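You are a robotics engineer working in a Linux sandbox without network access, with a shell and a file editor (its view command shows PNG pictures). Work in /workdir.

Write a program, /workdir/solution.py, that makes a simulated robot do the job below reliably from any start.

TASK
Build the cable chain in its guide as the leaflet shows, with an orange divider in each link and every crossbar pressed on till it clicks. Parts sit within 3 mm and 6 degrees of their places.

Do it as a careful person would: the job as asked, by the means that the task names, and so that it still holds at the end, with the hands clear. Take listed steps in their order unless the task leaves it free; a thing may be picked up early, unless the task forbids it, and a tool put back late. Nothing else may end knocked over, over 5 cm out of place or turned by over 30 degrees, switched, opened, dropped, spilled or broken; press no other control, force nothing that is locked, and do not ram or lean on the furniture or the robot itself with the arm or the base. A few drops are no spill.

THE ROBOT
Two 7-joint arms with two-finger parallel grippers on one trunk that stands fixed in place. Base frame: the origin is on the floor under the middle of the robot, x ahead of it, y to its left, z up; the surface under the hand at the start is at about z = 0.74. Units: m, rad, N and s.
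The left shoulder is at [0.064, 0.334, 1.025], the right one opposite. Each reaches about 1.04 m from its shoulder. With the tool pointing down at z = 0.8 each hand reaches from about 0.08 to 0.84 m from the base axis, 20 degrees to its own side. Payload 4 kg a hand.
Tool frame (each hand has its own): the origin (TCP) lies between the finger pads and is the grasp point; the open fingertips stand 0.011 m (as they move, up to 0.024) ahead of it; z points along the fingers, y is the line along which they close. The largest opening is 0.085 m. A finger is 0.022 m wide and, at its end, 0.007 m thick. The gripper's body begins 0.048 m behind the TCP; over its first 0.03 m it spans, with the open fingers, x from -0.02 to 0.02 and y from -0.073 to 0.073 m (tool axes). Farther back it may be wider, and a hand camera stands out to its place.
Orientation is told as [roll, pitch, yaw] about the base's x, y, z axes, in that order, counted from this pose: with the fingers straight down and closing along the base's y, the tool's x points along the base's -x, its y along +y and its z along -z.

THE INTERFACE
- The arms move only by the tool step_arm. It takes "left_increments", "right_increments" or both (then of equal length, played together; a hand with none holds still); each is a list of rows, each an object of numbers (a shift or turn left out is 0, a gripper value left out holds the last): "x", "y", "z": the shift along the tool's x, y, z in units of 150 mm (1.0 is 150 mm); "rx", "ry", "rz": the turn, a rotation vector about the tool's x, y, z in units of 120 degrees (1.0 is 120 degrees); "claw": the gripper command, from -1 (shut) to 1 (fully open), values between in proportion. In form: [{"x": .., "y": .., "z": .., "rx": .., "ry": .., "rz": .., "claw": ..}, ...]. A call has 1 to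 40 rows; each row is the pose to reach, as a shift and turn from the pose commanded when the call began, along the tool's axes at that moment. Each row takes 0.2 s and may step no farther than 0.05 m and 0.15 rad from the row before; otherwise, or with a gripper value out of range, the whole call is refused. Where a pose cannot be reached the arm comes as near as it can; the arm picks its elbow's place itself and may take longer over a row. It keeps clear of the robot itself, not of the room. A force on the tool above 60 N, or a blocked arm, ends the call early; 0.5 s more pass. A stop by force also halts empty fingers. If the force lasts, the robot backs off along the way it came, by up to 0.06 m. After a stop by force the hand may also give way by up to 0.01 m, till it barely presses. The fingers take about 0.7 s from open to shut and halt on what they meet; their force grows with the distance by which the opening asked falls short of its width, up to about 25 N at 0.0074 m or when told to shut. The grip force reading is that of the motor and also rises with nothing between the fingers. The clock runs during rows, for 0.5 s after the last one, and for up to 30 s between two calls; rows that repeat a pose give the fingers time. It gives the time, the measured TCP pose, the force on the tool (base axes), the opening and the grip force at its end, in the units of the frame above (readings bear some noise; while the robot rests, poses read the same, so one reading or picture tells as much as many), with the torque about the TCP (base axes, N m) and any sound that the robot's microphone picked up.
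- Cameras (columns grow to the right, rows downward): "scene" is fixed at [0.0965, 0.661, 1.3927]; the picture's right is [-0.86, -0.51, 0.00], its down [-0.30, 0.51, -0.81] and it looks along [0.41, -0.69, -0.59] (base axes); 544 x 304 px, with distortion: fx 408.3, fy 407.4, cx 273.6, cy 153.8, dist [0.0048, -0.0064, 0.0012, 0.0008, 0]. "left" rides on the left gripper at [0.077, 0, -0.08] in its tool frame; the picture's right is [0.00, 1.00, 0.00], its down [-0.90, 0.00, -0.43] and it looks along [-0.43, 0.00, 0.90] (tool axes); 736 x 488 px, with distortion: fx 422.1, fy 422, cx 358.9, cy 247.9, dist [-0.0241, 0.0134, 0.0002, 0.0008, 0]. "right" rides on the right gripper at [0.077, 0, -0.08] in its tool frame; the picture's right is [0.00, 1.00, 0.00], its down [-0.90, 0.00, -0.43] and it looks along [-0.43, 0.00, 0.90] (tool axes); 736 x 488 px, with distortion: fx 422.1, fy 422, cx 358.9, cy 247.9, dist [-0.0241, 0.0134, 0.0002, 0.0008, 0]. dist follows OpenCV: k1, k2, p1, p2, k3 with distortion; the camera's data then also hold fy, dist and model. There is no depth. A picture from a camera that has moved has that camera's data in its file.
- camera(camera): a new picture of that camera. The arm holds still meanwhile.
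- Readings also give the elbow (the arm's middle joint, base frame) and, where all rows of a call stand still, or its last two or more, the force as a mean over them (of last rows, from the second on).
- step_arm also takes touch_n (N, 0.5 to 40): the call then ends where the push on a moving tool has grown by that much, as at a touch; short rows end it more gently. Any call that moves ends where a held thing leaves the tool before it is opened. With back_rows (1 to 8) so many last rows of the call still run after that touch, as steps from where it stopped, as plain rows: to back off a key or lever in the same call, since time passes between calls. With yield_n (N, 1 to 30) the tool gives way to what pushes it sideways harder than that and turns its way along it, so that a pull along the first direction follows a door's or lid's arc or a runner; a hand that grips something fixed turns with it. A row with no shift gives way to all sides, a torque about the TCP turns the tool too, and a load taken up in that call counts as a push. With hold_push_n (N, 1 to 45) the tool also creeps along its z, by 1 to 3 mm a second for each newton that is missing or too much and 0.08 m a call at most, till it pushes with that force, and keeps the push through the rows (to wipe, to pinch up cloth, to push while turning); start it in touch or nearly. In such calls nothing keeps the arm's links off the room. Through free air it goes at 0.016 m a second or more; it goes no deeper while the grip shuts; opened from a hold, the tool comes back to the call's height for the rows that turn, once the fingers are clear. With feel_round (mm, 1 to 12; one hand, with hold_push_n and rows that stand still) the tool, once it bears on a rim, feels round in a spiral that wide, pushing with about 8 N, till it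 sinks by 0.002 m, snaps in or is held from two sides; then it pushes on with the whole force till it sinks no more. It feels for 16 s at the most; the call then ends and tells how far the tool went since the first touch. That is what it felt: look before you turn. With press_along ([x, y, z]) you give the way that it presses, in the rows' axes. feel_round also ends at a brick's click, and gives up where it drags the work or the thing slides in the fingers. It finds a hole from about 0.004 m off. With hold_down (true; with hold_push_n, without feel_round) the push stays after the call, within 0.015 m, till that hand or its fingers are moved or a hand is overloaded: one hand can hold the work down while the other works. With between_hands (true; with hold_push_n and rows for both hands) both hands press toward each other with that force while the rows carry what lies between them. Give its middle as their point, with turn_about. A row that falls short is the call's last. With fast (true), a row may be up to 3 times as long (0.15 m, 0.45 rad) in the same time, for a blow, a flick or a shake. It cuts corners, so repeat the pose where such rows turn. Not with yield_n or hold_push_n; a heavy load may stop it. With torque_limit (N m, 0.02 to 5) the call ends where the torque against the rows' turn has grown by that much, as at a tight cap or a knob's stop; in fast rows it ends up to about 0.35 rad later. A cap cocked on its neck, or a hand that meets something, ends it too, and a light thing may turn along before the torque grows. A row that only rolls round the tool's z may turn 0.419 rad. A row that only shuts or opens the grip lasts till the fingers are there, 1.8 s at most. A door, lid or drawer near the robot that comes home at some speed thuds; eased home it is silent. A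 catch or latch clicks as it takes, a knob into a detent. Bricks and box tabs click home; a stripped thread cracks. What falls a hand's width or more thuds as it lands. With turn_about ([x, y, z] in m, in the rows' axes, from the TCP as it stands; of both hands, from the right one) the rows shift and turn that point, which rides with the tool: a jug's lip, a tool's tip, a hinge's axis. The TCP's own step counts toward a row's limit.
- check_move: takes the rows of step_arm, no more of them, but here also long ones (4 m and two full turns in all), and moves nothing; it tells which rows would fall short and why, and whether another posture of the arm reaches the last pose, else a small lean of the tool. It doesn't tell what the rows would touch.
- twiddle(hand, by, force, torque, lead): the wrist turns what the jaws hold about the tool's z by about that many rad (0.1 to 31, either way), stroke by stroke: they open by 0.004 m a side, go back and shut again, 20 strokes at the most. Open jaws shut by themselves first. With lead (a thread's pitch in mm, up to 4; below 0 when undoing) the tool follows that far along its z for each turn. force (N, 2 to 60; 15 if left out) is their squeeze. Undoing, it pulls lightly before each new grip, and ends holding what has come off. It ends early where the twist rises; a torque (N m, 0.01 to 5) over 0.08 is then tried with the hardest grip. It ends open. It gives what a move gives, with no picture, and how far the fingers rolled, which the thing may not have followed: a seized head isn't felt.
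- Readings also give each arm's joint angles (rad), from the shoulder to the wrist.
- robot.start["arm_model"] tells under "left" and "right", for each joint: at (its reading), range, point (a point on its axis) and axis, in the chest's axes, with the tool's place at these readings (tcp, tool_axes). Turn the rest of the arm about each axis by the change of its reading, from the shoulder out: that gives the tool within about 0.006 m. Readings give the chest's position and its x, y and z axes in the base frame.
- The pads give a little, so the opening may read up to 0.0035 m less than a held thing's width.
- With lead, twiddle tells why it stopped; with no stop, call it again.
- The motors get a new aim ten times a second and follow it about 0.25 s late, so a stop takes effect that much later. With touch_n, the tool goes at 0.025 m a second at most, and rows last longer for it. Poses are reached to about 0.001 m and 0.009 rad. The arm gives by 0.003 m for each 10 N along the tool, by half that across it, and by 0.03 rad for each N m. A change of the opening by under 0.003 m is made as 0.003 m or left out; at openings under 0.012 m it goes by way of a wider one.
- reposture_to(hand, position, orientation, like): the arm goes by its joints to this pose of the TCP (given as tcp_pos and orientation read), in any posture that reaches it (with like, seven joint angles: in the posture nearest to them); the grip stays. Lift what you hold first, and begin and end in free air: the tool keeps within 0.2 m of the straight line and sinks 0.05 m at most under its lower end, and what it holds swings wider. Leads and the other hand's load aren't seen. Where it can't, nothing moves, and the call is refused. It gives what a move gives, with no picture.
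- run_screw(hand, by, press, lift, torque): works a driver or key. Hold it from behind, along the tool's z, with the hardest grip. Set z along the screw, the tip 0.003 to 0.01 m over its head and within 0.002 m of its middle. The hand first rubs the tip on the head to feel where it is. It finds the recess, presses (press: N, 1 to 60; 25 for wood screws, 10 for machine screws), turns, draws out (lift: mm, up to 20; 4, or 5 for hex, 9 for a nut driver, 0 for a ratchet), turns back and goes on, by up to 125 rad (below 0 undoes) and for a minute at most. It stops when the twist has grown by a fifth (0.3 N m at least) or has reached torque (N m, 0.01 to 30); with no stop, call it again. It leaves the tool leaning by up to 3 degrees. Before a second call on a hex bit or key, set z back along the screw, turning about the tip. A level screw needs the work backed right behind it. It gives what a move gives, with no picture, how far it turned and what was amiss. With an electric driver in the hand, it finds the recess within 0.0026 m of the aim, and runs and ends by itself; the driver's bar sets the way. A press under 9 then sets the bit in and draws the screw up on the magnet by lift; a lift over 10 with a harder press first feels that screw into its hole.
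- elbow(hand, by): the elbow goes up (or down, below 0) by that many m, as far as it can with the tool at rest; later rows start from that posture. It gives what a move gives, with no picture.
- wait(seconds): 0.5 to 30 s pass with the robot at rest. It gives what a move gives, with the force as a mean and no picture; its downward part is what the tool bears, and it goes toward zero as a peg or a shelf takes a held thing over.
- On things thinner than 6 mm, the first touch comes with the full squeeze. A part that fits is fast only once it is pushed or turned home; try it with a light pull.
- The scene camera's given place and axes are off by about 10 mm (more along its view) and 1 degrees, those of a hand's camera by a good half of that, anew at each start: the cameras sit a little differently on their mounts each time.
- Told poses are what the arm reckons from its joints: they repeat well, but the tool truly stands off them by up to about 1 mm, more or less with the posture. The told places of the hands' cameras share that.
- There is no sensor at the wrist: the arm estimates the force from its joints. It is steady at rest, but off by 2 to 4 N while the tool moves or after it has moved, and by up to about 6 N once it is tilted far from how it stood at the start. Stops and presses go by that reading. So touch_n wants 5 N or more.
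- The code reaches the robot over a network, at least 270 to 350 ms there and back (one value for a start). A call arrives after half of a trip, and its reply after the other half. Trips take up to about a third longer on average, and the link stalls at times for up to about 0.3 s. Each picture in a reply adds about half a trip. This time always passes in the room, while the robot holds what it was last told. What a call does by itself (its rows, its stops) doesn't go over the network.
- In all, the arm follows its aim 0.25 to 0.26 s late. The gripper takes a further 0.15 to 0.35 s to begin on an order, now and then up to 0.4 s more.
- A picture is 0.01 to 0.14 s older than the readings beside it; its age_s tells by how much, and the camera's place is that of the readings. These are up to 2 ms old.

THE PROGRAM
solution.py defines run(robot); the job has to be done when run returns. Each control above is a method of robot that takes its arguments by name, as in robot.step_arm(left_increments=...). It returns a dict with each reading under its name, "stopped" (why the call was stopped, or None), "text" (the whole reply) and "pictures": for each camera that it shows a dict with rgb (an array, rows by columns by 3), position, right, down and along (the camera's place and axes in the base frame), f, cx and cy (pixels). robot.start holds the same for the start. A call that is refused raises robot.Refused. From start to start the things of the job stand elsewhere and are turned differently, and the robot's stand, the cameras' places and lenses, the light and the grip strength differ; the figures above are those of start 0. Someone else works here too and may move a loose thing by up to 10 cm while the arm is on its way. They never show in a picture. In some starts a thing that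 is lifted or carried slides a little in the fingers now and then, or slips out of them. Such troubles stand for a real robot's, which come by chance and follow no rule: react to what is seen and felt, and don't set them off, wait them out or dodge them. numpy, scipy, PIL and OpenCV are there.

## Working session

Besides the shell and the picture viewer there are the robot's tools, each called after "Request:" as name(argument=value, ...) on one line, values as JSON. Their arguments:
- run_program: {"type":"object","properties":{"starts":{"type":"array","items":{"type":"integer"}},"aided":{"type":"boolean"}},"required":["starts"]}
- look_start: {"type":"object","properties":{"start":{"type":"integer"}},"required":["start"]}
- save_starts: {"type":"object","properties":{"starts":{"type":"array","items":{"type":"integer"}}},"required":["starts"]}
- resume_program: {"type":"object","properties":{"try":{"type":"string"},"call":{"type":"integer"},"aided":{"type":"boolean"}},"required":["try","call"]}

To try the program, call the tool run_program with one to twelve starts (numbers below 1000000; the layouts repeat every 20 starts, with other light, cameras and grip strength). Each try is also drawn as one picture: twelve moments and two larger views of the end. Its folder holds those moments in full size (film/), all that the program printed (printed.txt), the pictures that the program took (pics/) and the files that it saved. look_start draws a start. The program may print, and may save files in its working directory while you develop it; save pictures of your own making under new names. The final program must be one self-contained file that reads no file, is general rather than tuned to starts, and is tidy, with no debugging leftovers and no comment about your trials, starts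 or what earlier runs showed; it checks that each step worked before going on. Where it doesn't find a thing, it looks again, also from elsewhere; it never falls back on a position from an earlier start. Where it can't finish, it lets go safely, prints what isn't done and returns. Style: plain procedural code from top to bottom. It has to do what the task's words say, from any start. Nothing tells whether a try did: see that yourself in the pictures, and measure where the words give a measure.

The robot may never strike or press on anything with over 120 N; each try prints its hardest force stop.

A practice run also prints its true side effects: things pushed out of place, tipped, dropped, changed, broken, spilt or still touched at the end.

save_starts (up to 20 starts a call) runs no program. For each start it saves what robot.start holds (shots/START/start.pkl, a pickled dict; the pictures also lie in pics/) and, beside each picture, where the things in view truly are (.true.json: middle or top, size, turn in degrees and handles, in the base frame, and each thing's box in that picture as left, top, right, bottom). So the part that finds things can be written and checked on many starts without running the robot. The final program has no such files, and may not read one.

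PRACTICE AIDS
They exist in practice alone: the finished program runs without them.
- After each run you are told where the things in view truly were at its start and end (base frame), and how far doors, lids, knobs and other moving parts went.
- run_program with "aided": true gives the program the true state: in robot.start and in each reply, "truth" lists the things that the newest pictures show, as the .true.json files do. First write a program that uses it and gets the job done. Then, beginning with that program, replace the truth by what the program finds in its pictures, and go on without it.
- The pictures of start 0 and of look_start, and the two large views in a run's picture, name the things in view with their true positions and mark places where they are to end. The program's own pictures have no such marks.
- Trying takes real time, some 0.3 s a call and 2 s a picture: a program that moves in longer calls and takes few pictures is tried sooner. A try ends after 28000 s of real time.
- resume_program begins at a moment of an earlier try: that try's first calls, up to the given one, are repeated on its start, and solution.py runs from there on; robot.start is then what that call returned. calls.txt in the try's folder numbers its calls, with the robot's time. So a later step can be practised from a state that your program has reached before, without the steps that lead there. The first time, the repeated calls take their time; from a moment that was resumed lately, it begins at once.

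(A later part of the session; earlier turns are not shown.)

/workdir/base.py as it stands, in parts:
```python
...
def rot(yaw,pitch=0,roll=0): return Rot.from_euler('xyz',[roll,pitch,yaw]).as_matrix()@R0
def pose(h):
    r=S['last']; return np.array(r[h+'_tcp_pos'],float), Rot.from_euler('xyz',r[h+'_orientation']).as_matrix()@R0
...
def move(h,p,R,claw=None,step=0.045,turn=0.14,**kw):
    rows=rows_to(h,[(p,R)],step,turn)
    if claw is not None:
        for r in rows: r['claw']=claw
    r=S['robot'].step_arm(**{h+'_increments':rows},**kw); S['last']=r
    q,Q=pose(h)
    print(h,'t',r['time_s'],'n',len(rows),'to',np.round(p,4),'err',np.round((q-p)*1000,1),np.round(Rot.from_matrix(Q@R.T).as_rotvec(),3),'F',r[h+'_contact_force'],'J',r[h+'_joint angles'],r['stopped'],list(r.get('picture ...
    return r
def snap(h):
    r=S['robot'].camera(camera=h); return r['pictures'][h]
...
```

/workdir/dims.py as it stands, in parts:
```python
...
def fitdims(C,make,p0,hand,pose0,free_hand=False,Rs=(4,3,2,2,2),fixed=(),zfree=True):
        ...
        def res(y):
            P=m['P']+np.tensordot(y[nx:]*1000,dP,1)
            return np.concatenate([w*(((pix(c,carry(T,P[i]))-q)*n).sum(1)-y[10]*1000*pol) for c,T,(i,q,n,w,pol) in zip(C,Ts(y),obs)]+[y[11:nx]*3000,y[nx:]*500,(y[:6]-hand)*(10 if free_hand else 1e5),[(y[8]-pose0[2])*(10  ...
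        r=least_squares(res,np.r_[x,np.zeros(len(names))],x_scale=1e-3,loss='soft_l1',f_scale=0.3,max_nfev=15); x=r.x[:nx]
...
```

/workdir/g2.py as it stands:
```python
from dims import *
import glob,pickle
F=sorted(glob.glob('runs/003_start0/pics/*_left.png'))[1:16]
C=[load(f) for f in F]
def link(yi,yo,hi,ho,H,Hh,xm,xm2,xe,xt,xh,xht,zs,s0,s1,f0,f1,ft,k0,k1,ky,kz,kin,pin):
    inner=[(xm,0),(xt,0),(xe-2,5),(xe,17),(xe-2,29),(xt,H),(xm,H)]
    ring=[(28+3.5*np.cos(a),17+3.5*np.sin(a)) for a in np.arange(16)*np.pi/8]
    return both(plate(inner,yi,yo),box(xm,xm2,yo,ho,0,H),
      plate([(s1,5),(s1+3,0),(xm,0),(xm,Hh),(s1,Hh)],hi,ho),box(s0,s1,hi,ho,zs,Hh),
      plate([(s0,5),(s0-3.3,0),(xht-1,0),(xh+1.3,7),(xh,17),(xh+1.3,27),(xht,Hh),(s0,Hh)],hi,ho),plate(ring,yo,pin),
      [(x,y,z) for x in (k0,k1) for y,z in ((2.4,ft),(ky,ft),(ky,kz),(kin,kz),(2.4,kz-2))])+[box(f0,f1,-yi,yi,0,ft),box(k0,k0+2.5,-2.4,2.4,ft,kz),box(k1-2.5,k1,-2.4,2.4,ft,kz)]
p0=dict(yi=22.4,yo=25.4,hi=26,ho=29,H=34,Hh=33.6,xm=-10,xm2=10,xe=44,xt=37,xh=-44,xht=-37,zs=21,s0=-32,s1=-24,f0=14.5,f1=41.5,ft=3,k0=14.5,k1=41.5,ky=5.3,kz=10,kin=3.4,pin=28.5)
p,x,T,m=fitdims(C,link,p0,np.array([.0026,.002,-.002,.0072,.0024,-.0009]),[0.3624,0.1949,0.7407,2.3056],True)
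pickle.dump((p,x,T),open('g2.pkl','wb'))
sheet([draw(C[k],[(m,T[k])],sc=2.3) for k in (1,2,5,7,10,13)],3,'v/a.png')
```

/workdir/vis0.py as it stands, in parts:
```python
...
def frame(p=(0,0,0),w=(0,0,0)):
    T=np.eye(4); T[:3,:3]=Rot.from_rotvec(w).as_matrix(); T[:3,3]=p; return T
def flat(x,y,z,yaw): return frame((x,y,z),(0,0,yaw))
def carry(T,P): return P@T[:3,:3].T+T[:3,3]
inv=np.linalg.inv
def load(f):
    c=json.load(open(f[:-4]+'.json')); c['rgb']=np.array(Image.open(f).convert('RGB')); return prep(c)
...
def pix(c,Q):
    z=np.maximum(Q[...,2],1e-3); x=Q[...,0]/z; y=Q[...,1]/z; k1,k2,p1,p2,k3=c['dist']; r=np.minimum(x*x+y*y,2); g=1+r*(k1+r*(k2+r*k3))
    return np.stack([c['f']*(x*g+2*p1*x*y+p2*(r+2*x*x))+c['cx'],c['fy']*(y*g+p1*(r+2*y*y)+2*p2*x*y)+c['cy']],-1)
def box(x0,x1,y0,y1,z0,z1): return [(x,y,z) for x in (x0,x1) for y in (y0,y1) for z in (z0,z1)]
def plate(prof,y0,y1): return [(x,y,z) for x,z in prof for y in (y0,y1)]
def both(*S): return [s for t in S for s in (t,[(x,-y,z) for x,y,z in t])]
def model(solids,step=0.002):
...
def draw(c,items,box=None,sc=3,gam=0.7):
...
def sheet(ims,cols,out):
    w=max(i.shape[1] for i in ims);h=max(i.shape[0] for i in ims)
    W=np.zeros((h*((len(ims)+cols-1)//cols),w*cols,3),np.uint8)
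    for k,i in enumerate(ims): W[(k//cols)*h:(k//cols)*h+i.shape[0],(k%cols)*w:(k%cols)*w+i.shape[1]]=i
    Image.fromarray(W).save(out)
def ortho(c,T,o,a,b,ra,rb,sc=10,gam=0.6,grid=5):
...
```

View /workdir/v/a.png

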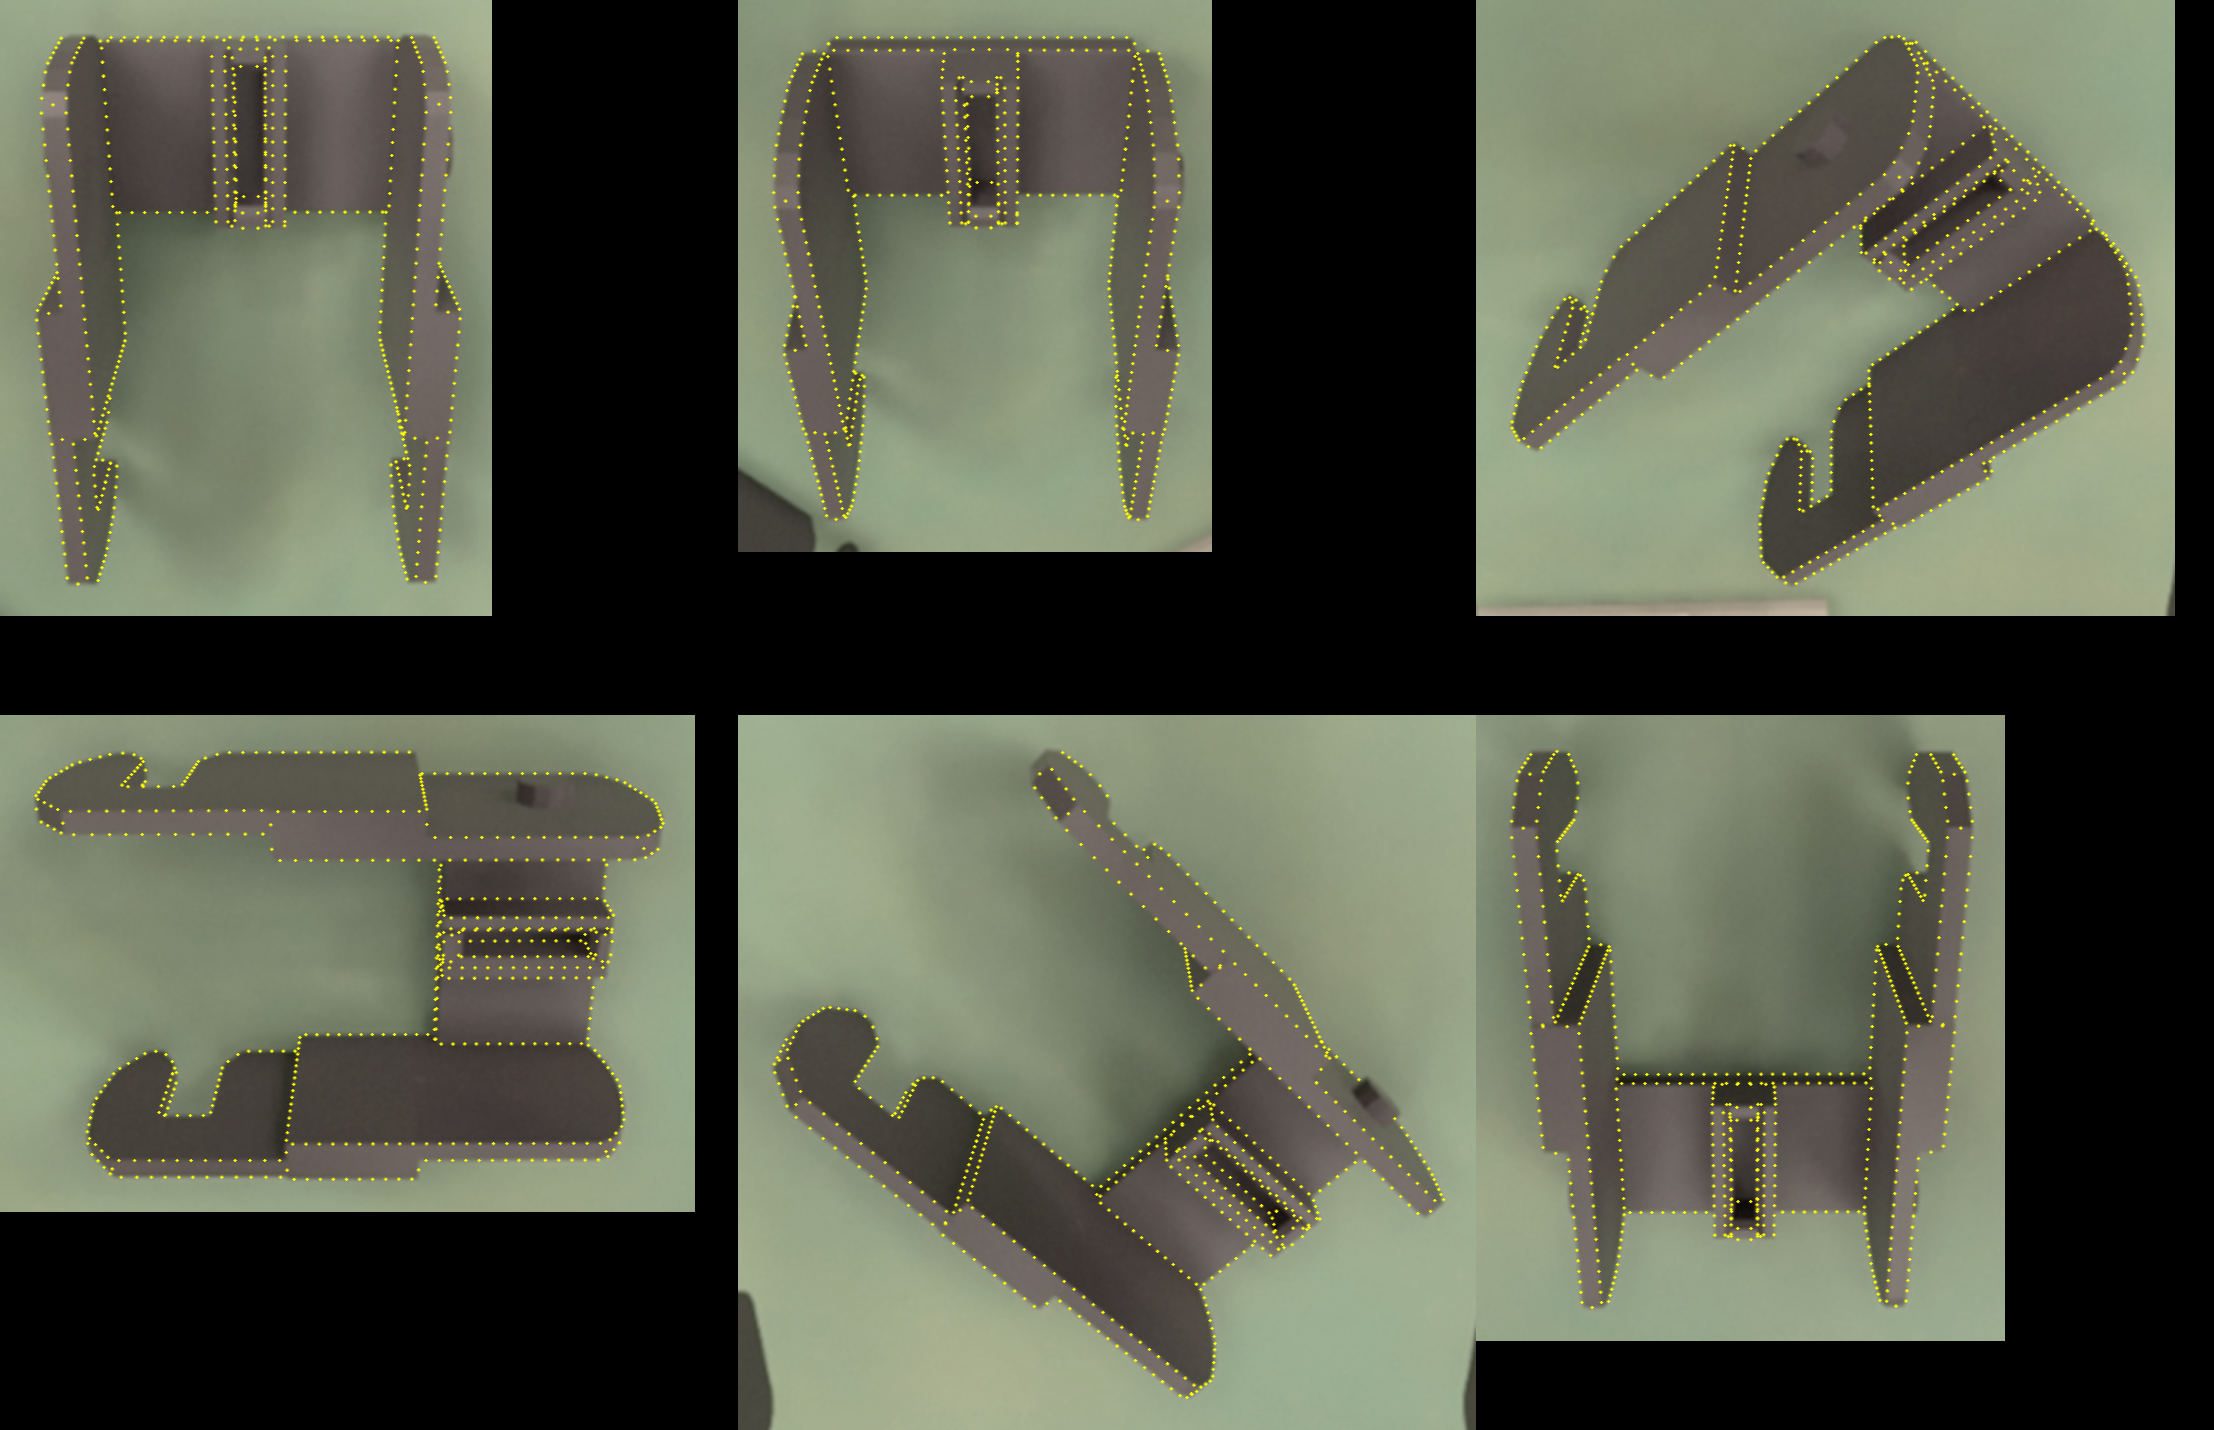

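```bash
cd /workdir; cat >> g2.py <<'E'
p0.update(yi=22.5,yo=25.5,xt=38,kz=12,ft=3.5)
p,x,T,m=fitdims(C,link,p0,np.array([.0026,.002,-.002,.0072,.0024,-.0009]),[0.3624,0.1949,0.7407,2.3056],True,fixed=('ho','xe','xh','yo','yi','hi','H'))
E
python3 g2.py | tail -2
cat > g3.py <<'E'
from dims import *
L=lambda n,h='left':load(f'runs/003_start0/pics/{n:03d}_{h}.png')
H=frame((.0026,.002,-.002),(.0072,.0024,-.0009))
def o(n,T,*a,**k): c=L(n); return ortho(c,inv(c['T']@H)@T,*a,gam=1,**k)
G=flat(0.505,0.110,0.7407,-np.pi/2); B=flat(0.5905,0.291,0.7407,np.radians(142))
sheet([o(64,G,(0,0,37),(1,0,0),(0,1,0),(-50,30),(-38,38),6),o(48,G,(0,0,3),(1,0,0),(0,1,0),(-50,30),(-38,38),6),o(69,G,(0,-25,0),(1,0,0),(0,0,1),(-50,30),(-5,45),6),
o(74,B,(0,0,34),(1,0,0),(0,1,0),(-45,45),(-35,35),6),o(74,B,(0,0,3),(1,0,0),(0,1,0),(-45,45),(-35,35),6),o(89,B,(0,29,0),(1,0,0),(0,0,1),(-45,45),(-5,40),6)],3,'v/a.png')
E
python3 g3.py
```

```text
{'yi': 22.5, 'yo': 25.5, 'hi': 26, 'ho': 29, 'H': 34, 'Hh': 33.4, 'xm': -10.24, 'xm2': 9.88, 'xe': 44, 'xt': 38.32, 'xh': -44, 'xht': -37.29, 'zs': 21.08, 's0': -32.4, 's1': -23.91, 'f0': 14.23, 'f1': 41.4, 'ft': 3.63, 'k0': 14.36, 'k1': 41.51, 'ky': 5.32, 'kz': 12.09, 'kin': 3.45, 'pin': 28.5} 
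hand [0.0021, 0.0014, -0.0017, 0.0047, 0.0057, -0.0005] pose [0.3623, 0.1949, 0.7406, 2.3076] bias 0.193 res 0.238 view sd [0.10655339 0.19187924 0.16643463]
```

View /workdir/v/a.png

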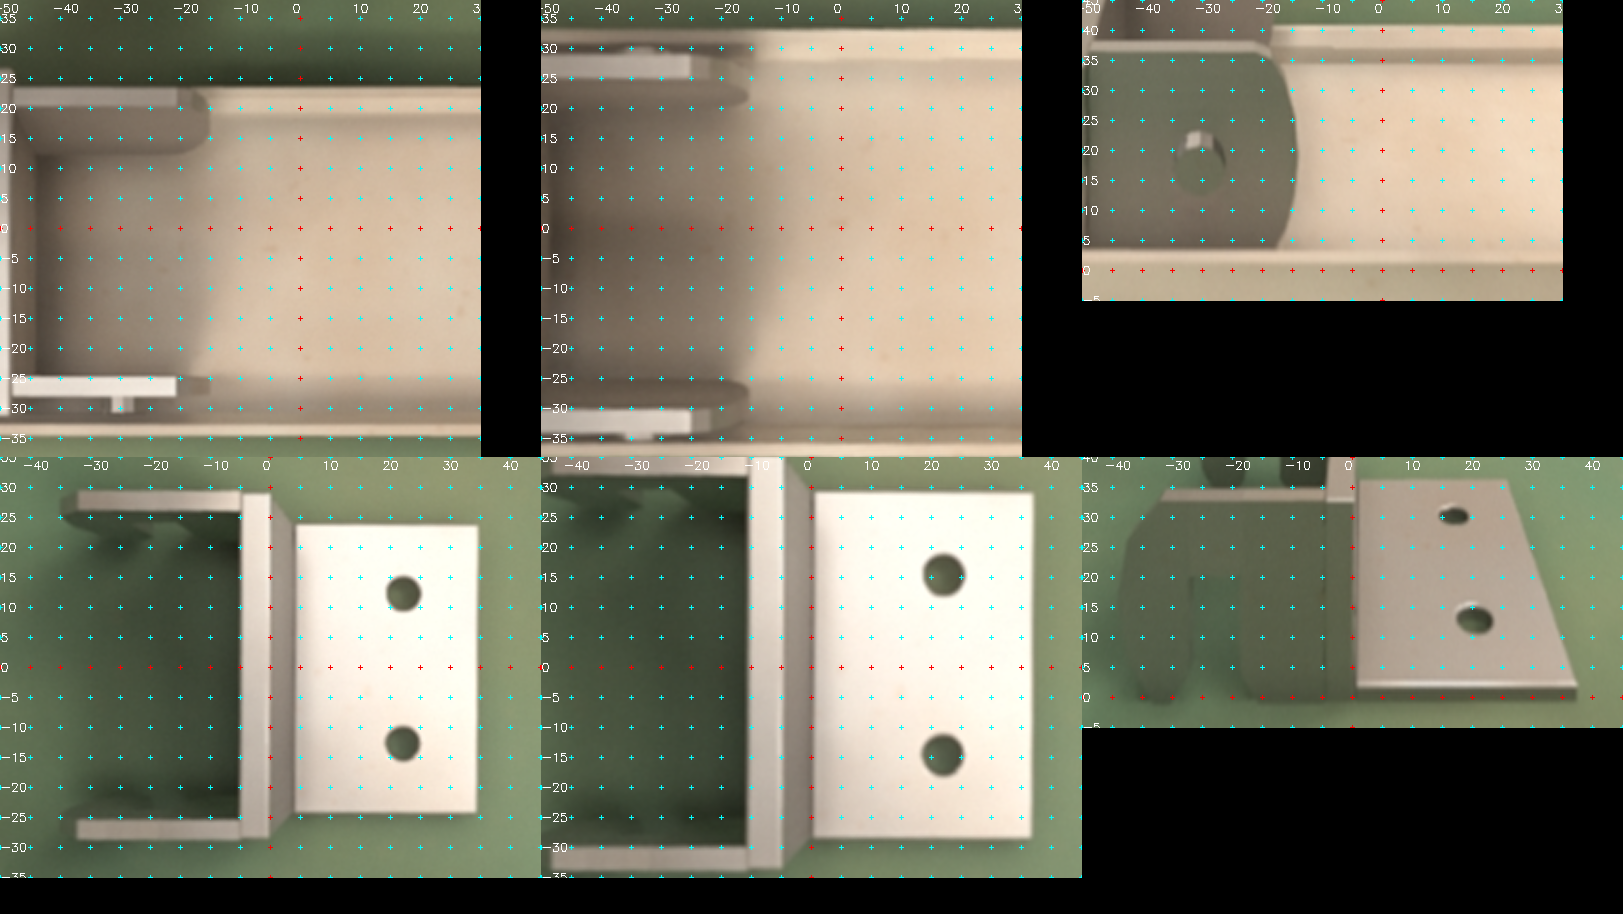

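```bash
cd /workdir; cat > g4.py <<'E'
from dims import *
import pickle
L=lambda n,h='left',r='003':load(f'runs/{r}_start0/pics/{n:03d}_{h}.png')
H=np.array([0.0021, 0.0014, -0.0017, 0.0047, 0.0057, -0.0005])
def guide(x0,x1,w0,w1,wy,H,xe,xt,ft,ri,ri2,ro,ro2,rh,rm,zp):
    inner=[(w1,ft),(xt,ft),(xe-2,ft+5),(xe,ft+17),(xe-2,ft+29),(xt,H),(w1,H)]
    return both(plate(inner,22.5,25.5),[(x,y,z) for x in (x0,x1) for y,z in ((ri,ft),(ro,ft),(ro,rm),(ro2,rh),(ri2,rh),(ri,rm))])+[box(w0,w1,-wy,wy,ft,H),box(x0,x1,-ro,ro,0,ft)]
C=[L(n) for n in (48,50,52,56,58,61,64,67,69)]+[L(n,r='002') for n in (0,)]
p0=dict(x0=-46,x1=345,w0=-27,w1=-18,wy=29,H=37,xe=16,xt=10.3,ft=3,ri=30,ri2=31.5,ro=33,ro2=33.1,rh=10,rm=7,zp=0)
c=C[-1]; 
G=flat(0.503,0.140,0.7406,-np.pi/2)
p,x,T,m=fitdims(C[:-1],guide,p0,H,[0.503,0.140,0.7406,-np.pi/2],False,Rs=(6,4,3,2,2),fixed=('xe','zp','x1'),zfree=False)
G=flat(*x[6:10]); Hh=frame(H[:3],H[3:]); pickle.dump((p,x),open('g4.pkl','wb'))
def o(c,T,*a,**k): return ortho(c,inv(c['T']@Hh)@T,*a,gam=1,**k)
sheet([draw(C[k],[(m,T[k])],sc=2,gam=1,box=(220,110,520,330)) for k in (0,2,5,8)]+[o(L(14,r='002'),G,(0,0,10),(1,0,0),(0,1,0),(320,380),(0,45),9),ortho(C[0],T[0],(-46,0,0),(0,1,0),(0,0,1),(10,40),(-5,15),18,gam=1)],3,'v/a.png')
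def brk(w0,w1,H,Hh,f1,ft,xht,hi,ho):
    s0,s1,xh=-26.2,-17.8,-38
    return both(plate([(s1,5),(s1+3,0),(w0,0),(w0,Hh),(s1,Hh)],hi,ho),box(s0,s1,hi,ho,21,Hh),plate([(s0,5),(s0-3.3,0),(xht-1,0),(xh+1.3,7),(xh,17),(xh+1.3,27),(xht,Hh),(s0,Hh)],hi,ho))+[box(w0,w1,-29,29,0,H),box(w1,f1,-29,29,0,ft)]
C=[L(n) for n in (74,77,80,83,86,89)]
fitdims(C,brk,dict(w0=-4,w1=1,H=34,Hh=33.4,f1=38,ft=3,xht=-31.3,hi=26,ho=29),H,[0.5897,0.2917,0.7406,np.radians(142)],fixed=('f1',),zfree=False)
E
python3 g4.py
```

```text
{'x0': -46.04, 'x1': 345, 'w0': -27.29, 'w1': -18.74, 'wy': 28.73, 'H': 37.45, 'xe': 16, 'xt': 9.01, 'ft': 3.01, 'ri': 30.55, 'ri2': 32.57, 'ro': 31.95, 'ro2': 32.81, 'rh': 11.12, 'rm': 3.25, 'zp': 0} 
hand [0.0021, 0.0014, -0.0017, 0.0047, 0.0057, -0.0005] pose [0.5026, 0.1396, 0.7406, -1.5692] bias 3.147 res 0.519 view sd [1.33208447 0.2484163  0.6726041 ]
{'w0': -4.18, 'w1': 0.95, 'H': 32.89, 'Hh': 33.33, 'f1': 38, 'ft': 2.25, 'xht': -31.24, 'hi': 25.84, 'ho': 29.28} 
hand [0.0021, 0.0014, -0.0017, 0.0047, 0.0057, -0.0005] pose [0.5909, 0.2902, 0.7406, 2.4745] bias -0.901 res 0.3 view sd [0.47449301 0.39489169 0.14815109]
```

View /workdir/v/a.png

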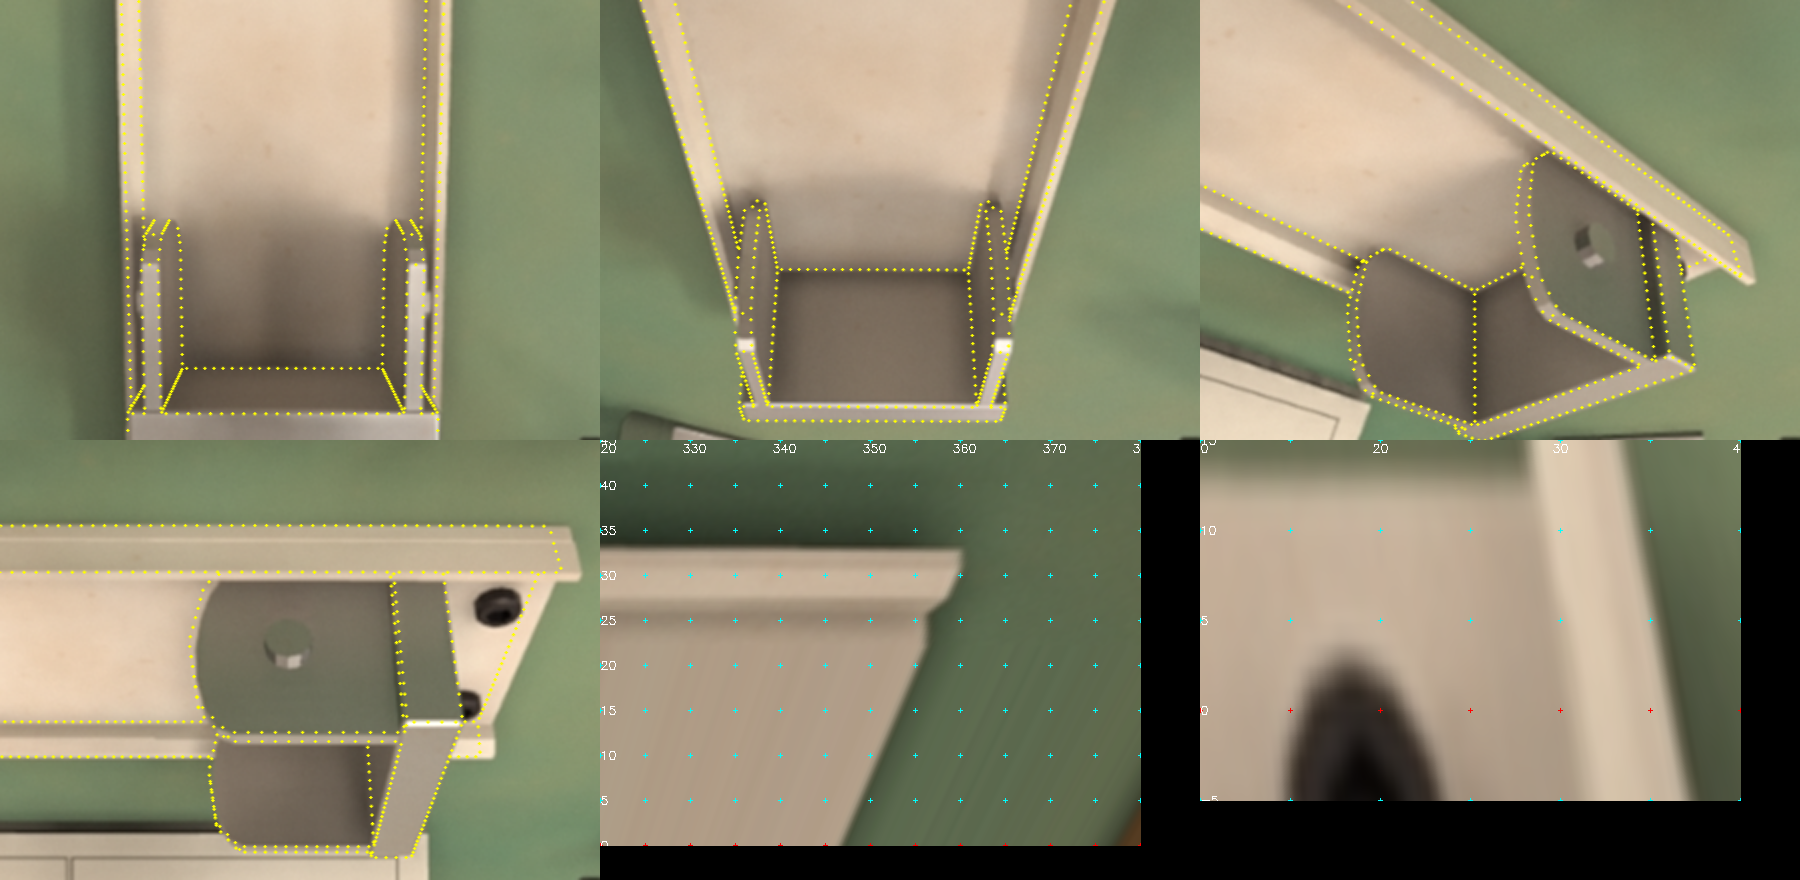

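```bash
cd /workdir; sed -i 's/\[y\[11:nx\]\*3000,/[y[10:11]*30000,y[11:nx]*5000,/' dims.py; cat > g4.py <<'E'
from dims import *
import pickle
L=lambda n,h='left',r='003':load(f'runs/{r}_start0/pics/{n:03d}_{h}.png')
H=np.array([0.0021, 0.0014, -0.0017, 0.0047, 0.0057, -0.0005])
def guide(x0,x1,w0,w1,wy,H,xe,xt,ft,ri,ri2,ro,rh,rm):
    inner=[(w1,ft),(xt,ft),(xe-2,ft+5),(xe,ft+17),(xe-2,ft+29),(xt,H),(w1,H)]
    return both(plate(inner,22.5,25.5),[(x,y,z) for x in (x0,x1) for y,z in ((ri,ft),(ro,ft),(ro,rh),(ri2,rh),(ri,rm))])+[box(w0,w1,-wy,wy,ft,H),box(x0,x1,-ro,ro,0,ft)]
C=[L(n) for n in (48,50,52,56,58,61,64,67,69)]+[L(n,r='002') for n in (0,14)]
p0=dict(x0=-50,x1=360,w0=-27.5,w1=-18.5,wy=29,H=37,xe=16,xt=10.3,ft=3,ri=30,ri2=32,ro=33,rh=12,rm=8)
p,x,T,m=fitdims(C,guide,p0,H,[0.5026,0.1398,0.7406,-1.5692],True,Rs=(4,3,3,2,2),fixed=('xe',),zfree=False)
ims=[draw(C[k],[(m,T[k])],sc=2,gam=1,box=(220,150,520,370)) for k in (0,5,6)]
# right hand: rack and dividers
def rack(x0,x1,y,h,g,t,hr,dz,dw,dt,py):
    S=[box(x0,x1,-y,y,0,h)]
    for k in range(-2,3):
        S+=[box(42*k+g,42*k+g+t,-py,py,h,hr),box(42*k-g-t,42*k-g,-py,py,h,hr),box(42*k-dt,42*k+dt,-dw,dw,h,dz)]
    return S
C=[L(n,'right') for n in (95,97,100,104,106,108,112,114,116,120)]
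m=model(rack(-96,96,18,8,3.3,5,15,37,10,2,18))
from scipy.ndimage import distance_transform_edt as edt
md=model([box(42*k-2,42*k+2,-10,10,20,37) for k in range(-2,3)])
for c in C:
    g=c['img']; d=(g[...,0]>1.7*g[...,1])&(g[...,0]>120); c['d']=(edt(~d)).astype(np.float32)
x0=np.array([0,0,0,0,0,0,0.435,-0.280,0.7403,np.radians(1.5)])
def Ts(x): return [inv(c['T']@frame(x[:3],x[3:6]))@flat(*x[6:10]) for c in C]
def res(x):
    o=[]
    for c,T,T0 in zip(C,Ts(x),Ts(x0)):
        u0=pix(c,carry(T0,md['P'])); k=(u0[:,1]>30)&(u0[:,1]<330)&(u0[:,0]>30)&(u0[:,0]<700)
        o.append(map_coordinates(c['d'],pix(c,carry(T,md['P'][k])).T[::-1],order=1,mode='nearest'))
    return np.concatenate(o+[(x-x0)*np.array([300,300,300,100,100,100,3000,3000,30000,300])])
x=least_squares(res,x0,x_scale=1e-3,loss='soft_l1').x; print(x.round(4))
p,x,T,m=fitdims(C,rack,dict(x0=-96,x1=96,y=18,h=8,g=3.3,t=5,hr=15,dz=37,dw=10,dt=2,py=18),x[:6],x[6:],True,Rs=(6,5,4,3,2),fixed=('dz',),zfree=False)
ims+=[draw(C[k],[(m,T[k])],sc=2,gam=1,box=(220,150,520,370)) for k in (2,4,8)]
C=[L(n,'right') for n in (116,120,122,128,132,134,108)]
def bar(w,l,z0,z1,li,lo,lo2,lw):
    return [box(-w,w,-l,l,z0,z1)]+both([(x,y,z) for x in (-lw,lw) for y,z in ((li,0),(lo2,0),(lo,4),(lo,z0),(li,z0))])
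p,x,T,m=fitdims(C,bar,dict(w=9,l=29,z0=9,z1=14,li=17.5,lo=22.3,lo2=21,lw=8),x[:6],[0.468,-0.383,0.7403,np.radians(-87)],False,Rs=(5,4,3,2,2),zfree=True,fixed=('z1',))
ims+=[draw(C[k],[(m,T[k])],sc=4,gam=1) for k in (1,2,3)]
sheet(ims,3,'v/a.png')
E
python3 g4.py
```

```text
{'x0': -49.5, 'x1': 357.43, 'w0': -27.55, 'w1': -18.37, 'wy': 28.58, 'H': 38.59, 'xe': 16, 'xt': 9.17, 'ft': 4.84, 'ri': 30.11, 'ri2': 32.21, 'ro': 31.92, 'rh': 12.96, 'rm': 8.96} 
hand [0.0021, 0.0017, -0.0008, 0.0048, 0.0105, -0.0076] pose [0.5019, 0.1405, 0.7406, -1.5627] bias 1.746 res 0.464 view sd [0.8157906  1.03794588 0.75992787]
[ 1.800e-03  2.200e-03  2.700e-03  7.900e-03  6.300e-03  5.000e-04
  4.350e-01 -2.798e-01  7.396e-01  2.830e-02]
{'x0': -87.45, 'x1': 95.16, 'y': 19.74, 'h': 8.42, 'g': 2.73, 't': 5.72, 'hr': 16.35, 'dz': 37, 'dw': 10.01, 'dt': 2.05, 'py': 19.86} 
hand [0.0013, 0.0012, 0.0039, 0.0056, 0.0077, 0.0001] pose [0.4347, -0.2799, 0.7396, 0.0294] bias 0.322 res 0.391 view sd [0.15587289 0.15361872 0.2042258 ]
{'w': 9.05, 'l': 28.88, 'z0': 10.17, 'z1': 14, 'li': 17.65, 'lo': 22.21, 'lo2': 20.04, 'lw': 7.84} 
hand [0.0013, 0.0012, 0.0039, 0.0056, 0.0077, 0.0001] pose [0.4682, -0.3825, 0.7399, -1.5093] bias 0.361 res 0.295 view sd [0.08639163 0.07545568 0.1840406 ]
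```

View /workdir/v/a.png

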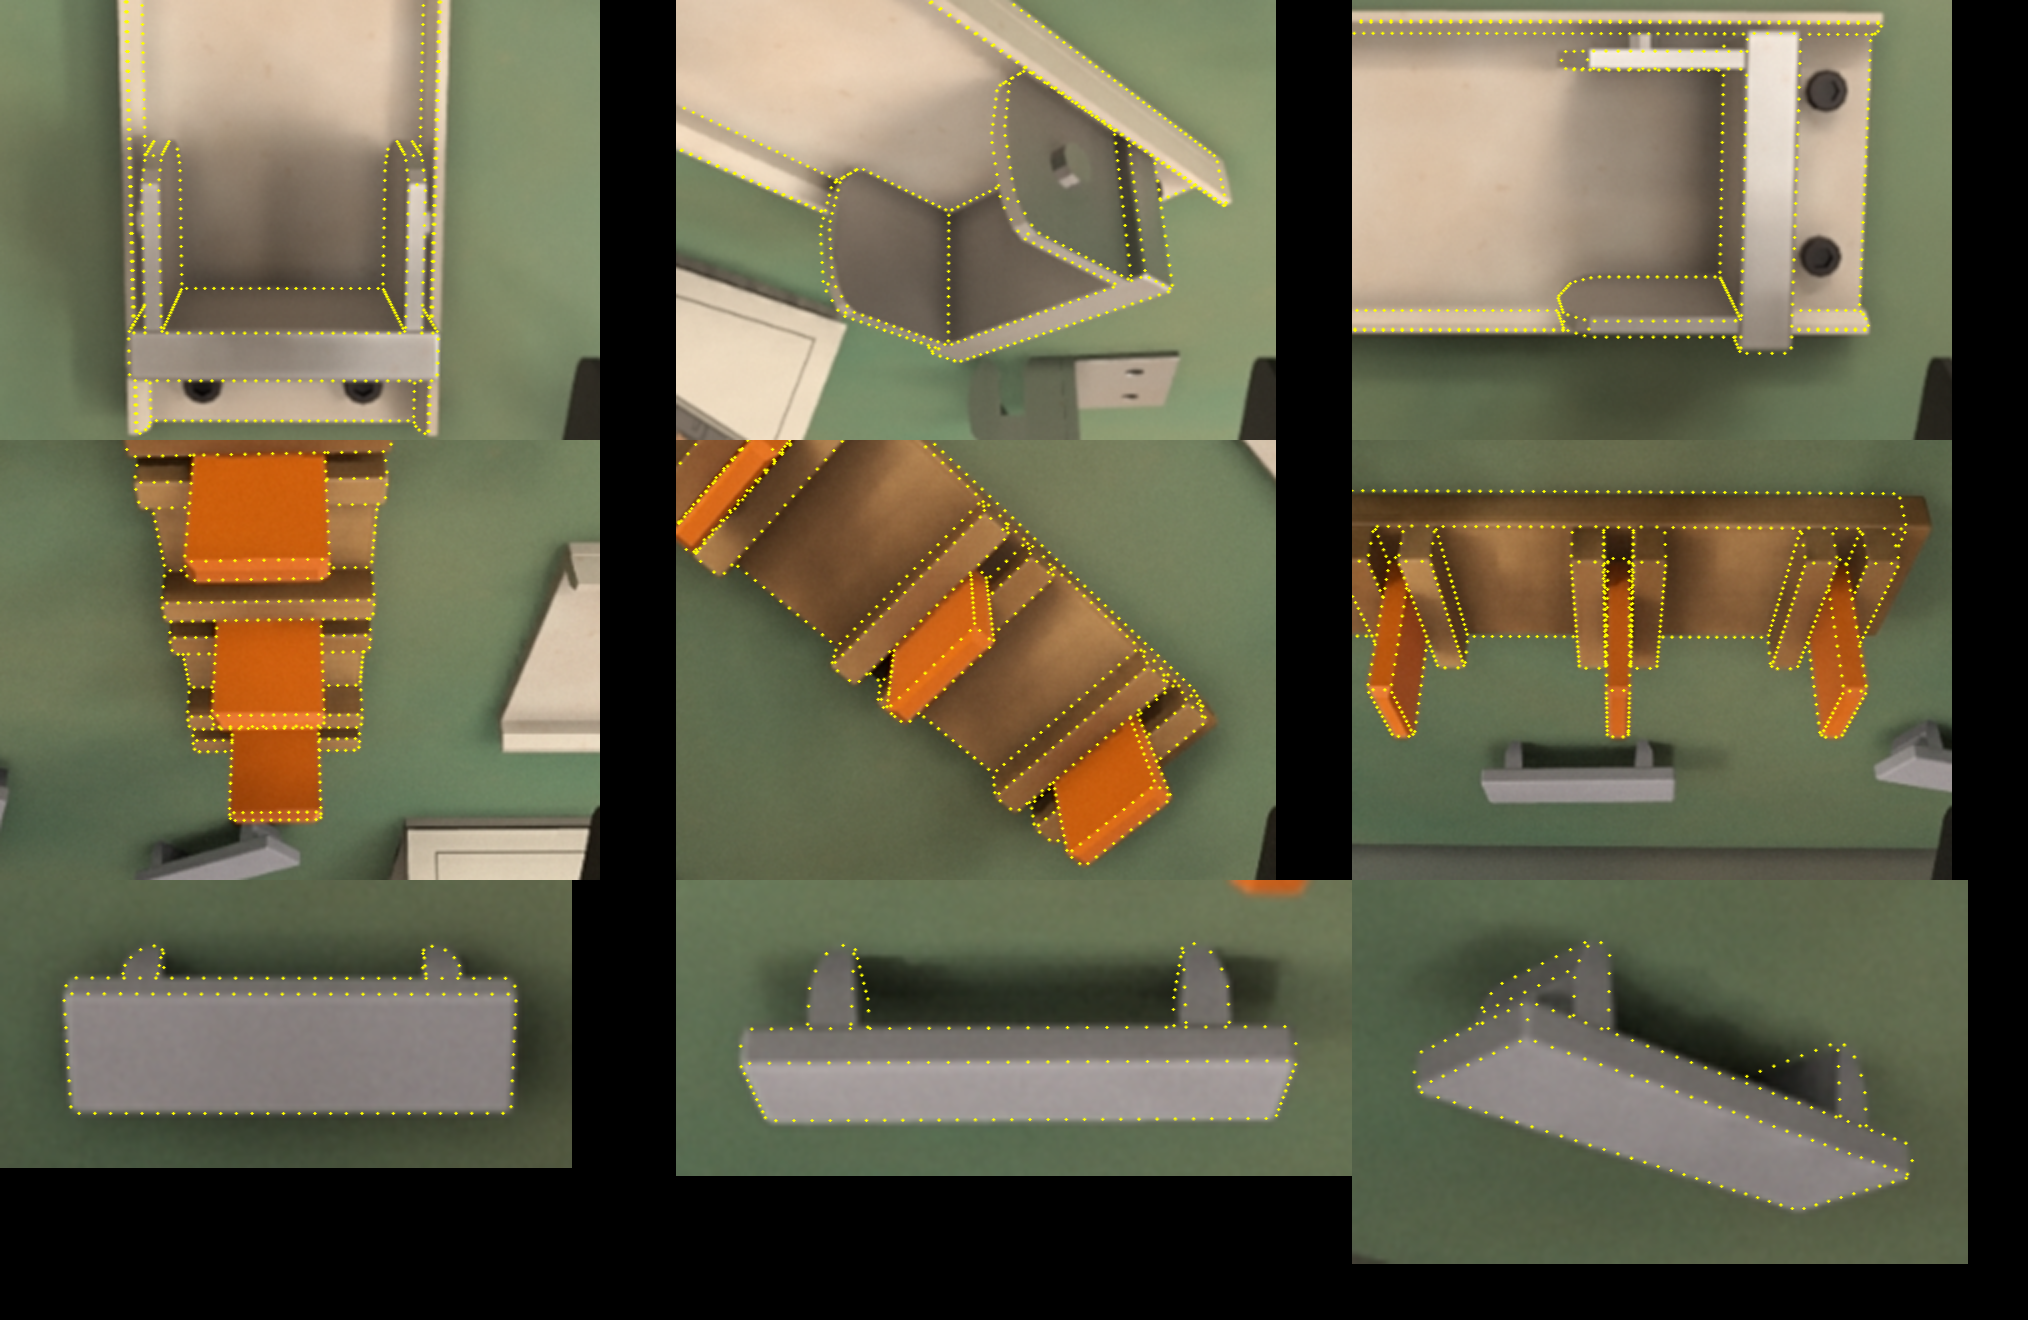

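```bash
cd /workdir; python3 - <<'E'
s=open('g4.py').read().split('# right hand')[0].replace("H=37,xe=16,xt=10.3,ft=3,ri=30,ri2=32,ro=33,rh=12,rm=8","H=38,xe=16,xt=10.3,ft=4,ri=30,ri2=32.5,ro=34,rh=13,rm=9").replace("Rs=(4,3,3,2,2)","Rs=(3,3,2,2,2)")
exec(s)
E
cat base.py > solution.py; cat >> solution.py <<'E'
def grip(h,w,n=1):
    r=S['robot'].step_arm(**{h+'_increments':[{'claw':w/0.085*2-1}]*n}); S['last']=r
    print('grip',w,r[h+'_opening'],r[h+'_grip_force'],r['time_s'],r[h+'_tcp_pos'])
def rel(h,d,n=1,still=0,**kw):
    p0,R=pose(h); v=R.T@np.array(d)/0.15
    rows=[dict(zip('xyz',map(float,v*(i+1)/n))) for i in range(n)]; rows+=[rows[-1]]*still
    r=S['robot'].step_arm(**{h+'_increments':rows},**kw); S['last']=r
    p,Q=pose(h); print('rel',np.array(d)*1000,'got',((p-p0)*1000).round(2),p,r[h+'_orientation'],r[h+'_contact_force'],r['time_s'],r['stopped'])
    return r
def run(robot):
    S['robot']=robot; S['last']=robot.start
    h='left'
    move(h,[0.45,0.27,0.95],rot(np.pi/2))
    move(h,[0.45,0.30,0.81],rot(np.pi/2))
    r=robot.wait(seconds=1); S['last']=r; print(pose(h)[0])
    for w in (0.085,0.07,0.058,0.04,0.02,0.01,0.004,0.0):
        grip(h,w); snap(h)
    for d in ([3e-4,0,0],[3e-4,0,0],[-3e-4,0,0],[-3e-4,0,0],[0,3e-4,0],[0,3e-4,0],[0,-3e-4,0],[0,-1e-3,0],[1e-3,0,0],[-1e-3,0,0],[0,0,-0.01],[0,0,-0.01],[0,0,0.01],[0,0,0]):
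        rel(h,d)
    for w in (0.0,0.02,0.04,0.058,0.07,0.085):
        grip(h,w); move(h,[0.45,0.30,0.775],rot(np.pi/2))
        r=rel(h,[0,0,-0.035],n=18,touch_n=6)
        rel(h,[0,0,0]); rel(h,[0,0,0.0005]);rel(h,[0,0,0.0005]);rel(h,[0,0,0.001]);rel(h,[0,0,0.001])
        rel(h,[0,0,0.02])
    print(r['text'])
    move(h,[0.45,0.30,0.95],rot(np.pi/2))
    for like,p in (([0.9,0.5,0.6,1.7,-0.4,1.0,-1.7],[0.5,0.0,0.9]),([0.3,0.5,0.0,1.7,0,1.0,-1.7],[0.5,0.1,0.9])):
        r=robot.reposture_to(hand=h,position=p,orientation=[0,0,-np.pi/2],like=like); S['last']=r; print(r['text'][:420]); rel(h,[0,0,0])
    print(robot.check_move(left_increments=[{'x':-3.0}]))
E
```

```text
{'x0': -50.13, 'x1': 359.26, 'w0': -27.98, 'w1': -18.54, 'wy': 28.61, 'H': 37.36, 'xe': 16, 'xt': 9.62, 'ft': 3.3, 'ri': 29.95, 'ri2': 31.98, 'ro': 34.01, 'rh': 10.47, 'rm': 7.31} 
hand [0.0019, 0.0013, -0.0012, 0.0046, 0.0065, -0.0027] pose [0.5026, 0.1397, 0.7406, -1.5696] bias 0.646 res 0.326 view sd [0.15041041 0.15059333 0.59121983]
```

Request:
run_program(starts=[0])

```text
start 0: the program ran to its end; ended at 124 s after 93 calls; force stops 0; side effects: none; picture: runs/004_start0/film.png
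truly, at the start (base frame, m): chain link middle [0.363, 0.195, 0.757], turned 132.0 degrees; divider middle [0.351, -0.282, 0.763], turned -88.0 degrees; chain link middle [0.363, 0.075, 0.757], turned 166.0 degrees; divider middle [0.393, -0.281, 0.763], turned -88.0 degrees; chain link middle [0.375, -0.011, 0.757], turned 175.0 degrees; divider middle [0.435, -0.28, 0.763], turned -88.0 degrees; chain link middle [0.336, -0.105, 0.757], turned 18.0 degrees; divider middle [0.477, -0.279, 0.763], turned -88.0 degrees; chain link middle [0.374, -0.2, 0.757], turned -179.0 degrees; divider middle [0.519, -0.278, 0.763], turned -88.0 degrees; end bracket middle [0.591, 0.291, 0.757], turned 142.0 degrees; crossbar middle [0.273, -0.245, 0.747], turned 1.0 degrees; crossbar middle [0.468, -0.383, 0.747], turned -87.0 degrees; crossbar middle [0.619, -0.299, 0.747], turned 36.0 degrees; crossbar middle [0.352, -0.397, 0.747], turned -161.0 degrees; crossbar middle [0.586, -0.372, 0.747], turned -111.0 degrees
truly, at the end (base frame, m): chain link middle [0.363, 0.195, 0.757], turned 132.0 degrees; divider middle [0.351, -0.282, 0.763], turned -88.0 degrees; chain link middle [0.363, 0.075, 0.757], turned 166.0 degrees; divider middle [0.393, -0.281, 0.763], turned -88.0 degrees; chain link middle [0.375, -0.011, 0.757], turned 175.0 degrees; divider middle [0.435, -0.28, 0.763], turned -88.0 degrees; chain link middle [0.336, -0.105, 0.757], turned 18.0 degrees; divider middle [0.477, -0.279, 0.763], turned -88.0 degrees; chain link middle [0.374, -0.2, 0.757], turned -179.0 degrees; divider middle [0.519, -0.278, 0.763], turned -88.0 degrees; end bracket middle [0.591, 0.291, 0.757], turned 142.0 degrees; crossbar middle [0.468, -0.383, 0.747], turned -87.0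 degrees; crossbar middle [0.619, -0.299, 0.747], turned 36.0 degrees; crossbar middle [0.352, -0.397, 0.747], turned -161.0 degrees; crossbar middle [0.586, -0.372, 0.747], turned -111.0 degrees; chain leaflet middle [0.695, -0.025, 0.873], turned -90.0 degrees
eft_joint angles: [0.199, 0.693, 0.175, 2.053, -0.281, 0.421, 1.768]
left_elbow: [0.3249, 0.2819, 1.3478]
right_tcp_pos: [0.4635, -0.4227, 1.0702]
right_orientation: [-0.002, -0.002, 0.0]
right_contact_force: [-0.1, -0.3, 0.6]
right_torque: [0.07, -0.06, -0.07]
right_opening: 0.0851
right_grip_force: 0.0
right_joint angles: [0.565, 0.38, 1.157, 1.518, -0.349, 1.47, -2.541]
right_elbow: [0.202, -0.2512, 1.4129]
left joints allow a turn about the tool's z of: [2.618, -5.76]
chest position: [0.0001, -0.0001, 1.0247]
chest axes: [[1.0, 0.0, 0.0], [0.0, 1.0, 0.0], [0.0, 0.0, 1.0]]
stopped in row 15 (left hand): the force on the tool changed by as much as was asked; the commanded pose now lies on the row's line, as far along as the tool got
left t 108.4 n 4 to [0.45 0.3  0.95] err [-0.3 -0.8  0.1] [ 0.002 -0.007 -0.002] F [1.6, -0.6, -1.0] J [0.323, 0.298, 0.316, 1.845, -0.106, 1.007, 1.609] None []
time_s: 119.7
left_tcp_pos: [0.4998, 0.0002, 0.8998]
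left_orientation: [0.0, 0.0, -1.574]
left_contact_force: [0.7, 1.4, 0.7]
left_torque: [-0.29, -0.06, 0.01]
left_opening: 0.0849
left_grip_force: 0.0
left_joint angles: [0.915, 0.721, 0.497, 1.354, -0.353, 1.154, -1.946]
left_elbow: [0.236, 0.112, 1.3389]
right_tcp_pos: [0.4635, -0.4227, 1.0701]
right_orientation: [-0.002, -0.002, 0.0]
right_contact_force: [0.1, -0.
rel [0 0 0] got [0.1 0.1 0.1] [4.999e-01 3.000e-04 8.999e-01] [0.0, 0.0, -1.574] [0.7, 1.3, 0.6] 120.7 None
time_s: 122.8
left_tcp_pos: [0.4998, 0.0998, 0.9003]
left_orientation: [0.0, 0.0, -1.567]
left_contact_force: [-0.2, -0.7, -0.7]
left_torque: [0.16, -0.29, 0.1]
left_opening: 0.0849
left_grip_force: 0.1
left_joint angles: [0.515, 0.578, 0.054, 1.555, -0.035, 1.009, -2.023]
left_elbow: [0.2631, 0.222, 1.3771]
right_tcp_pos: [0.4636, -0.4226, 1.0701]
right_orientation: [-0.002, -0.002, 0.0]
right_contact_force: [-0.1, 
rel [0 0 0] got [ 0.  -0.3 -0.2] [0.4998 0.0995 0.9001] [0.0, 0.0, -1.567] [-0.2, -0.8, -0.7] 123.9 None
{'stopped': None, 'text': 'left hand would fall short: row 1 (row 1: joint 4 at its end (1 is at the shoulder); short by 0.118 m and 0.0 rad; no clear posture reaches the last pose from here; it does with the tool turned by [-0.367, -0.367, 0.0] rad about the base axes)', 'left hand would fall short': 'row 1 (row 1: joint 4 at its end (1 is at the shoulder); short by 0.118 m and 0.0 rad; no clear posture reaches the last pose from here; it does with the tool turned by [-0.367, -0.367, 0.0] rad about the base axes)', 'pictures': {}}
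```

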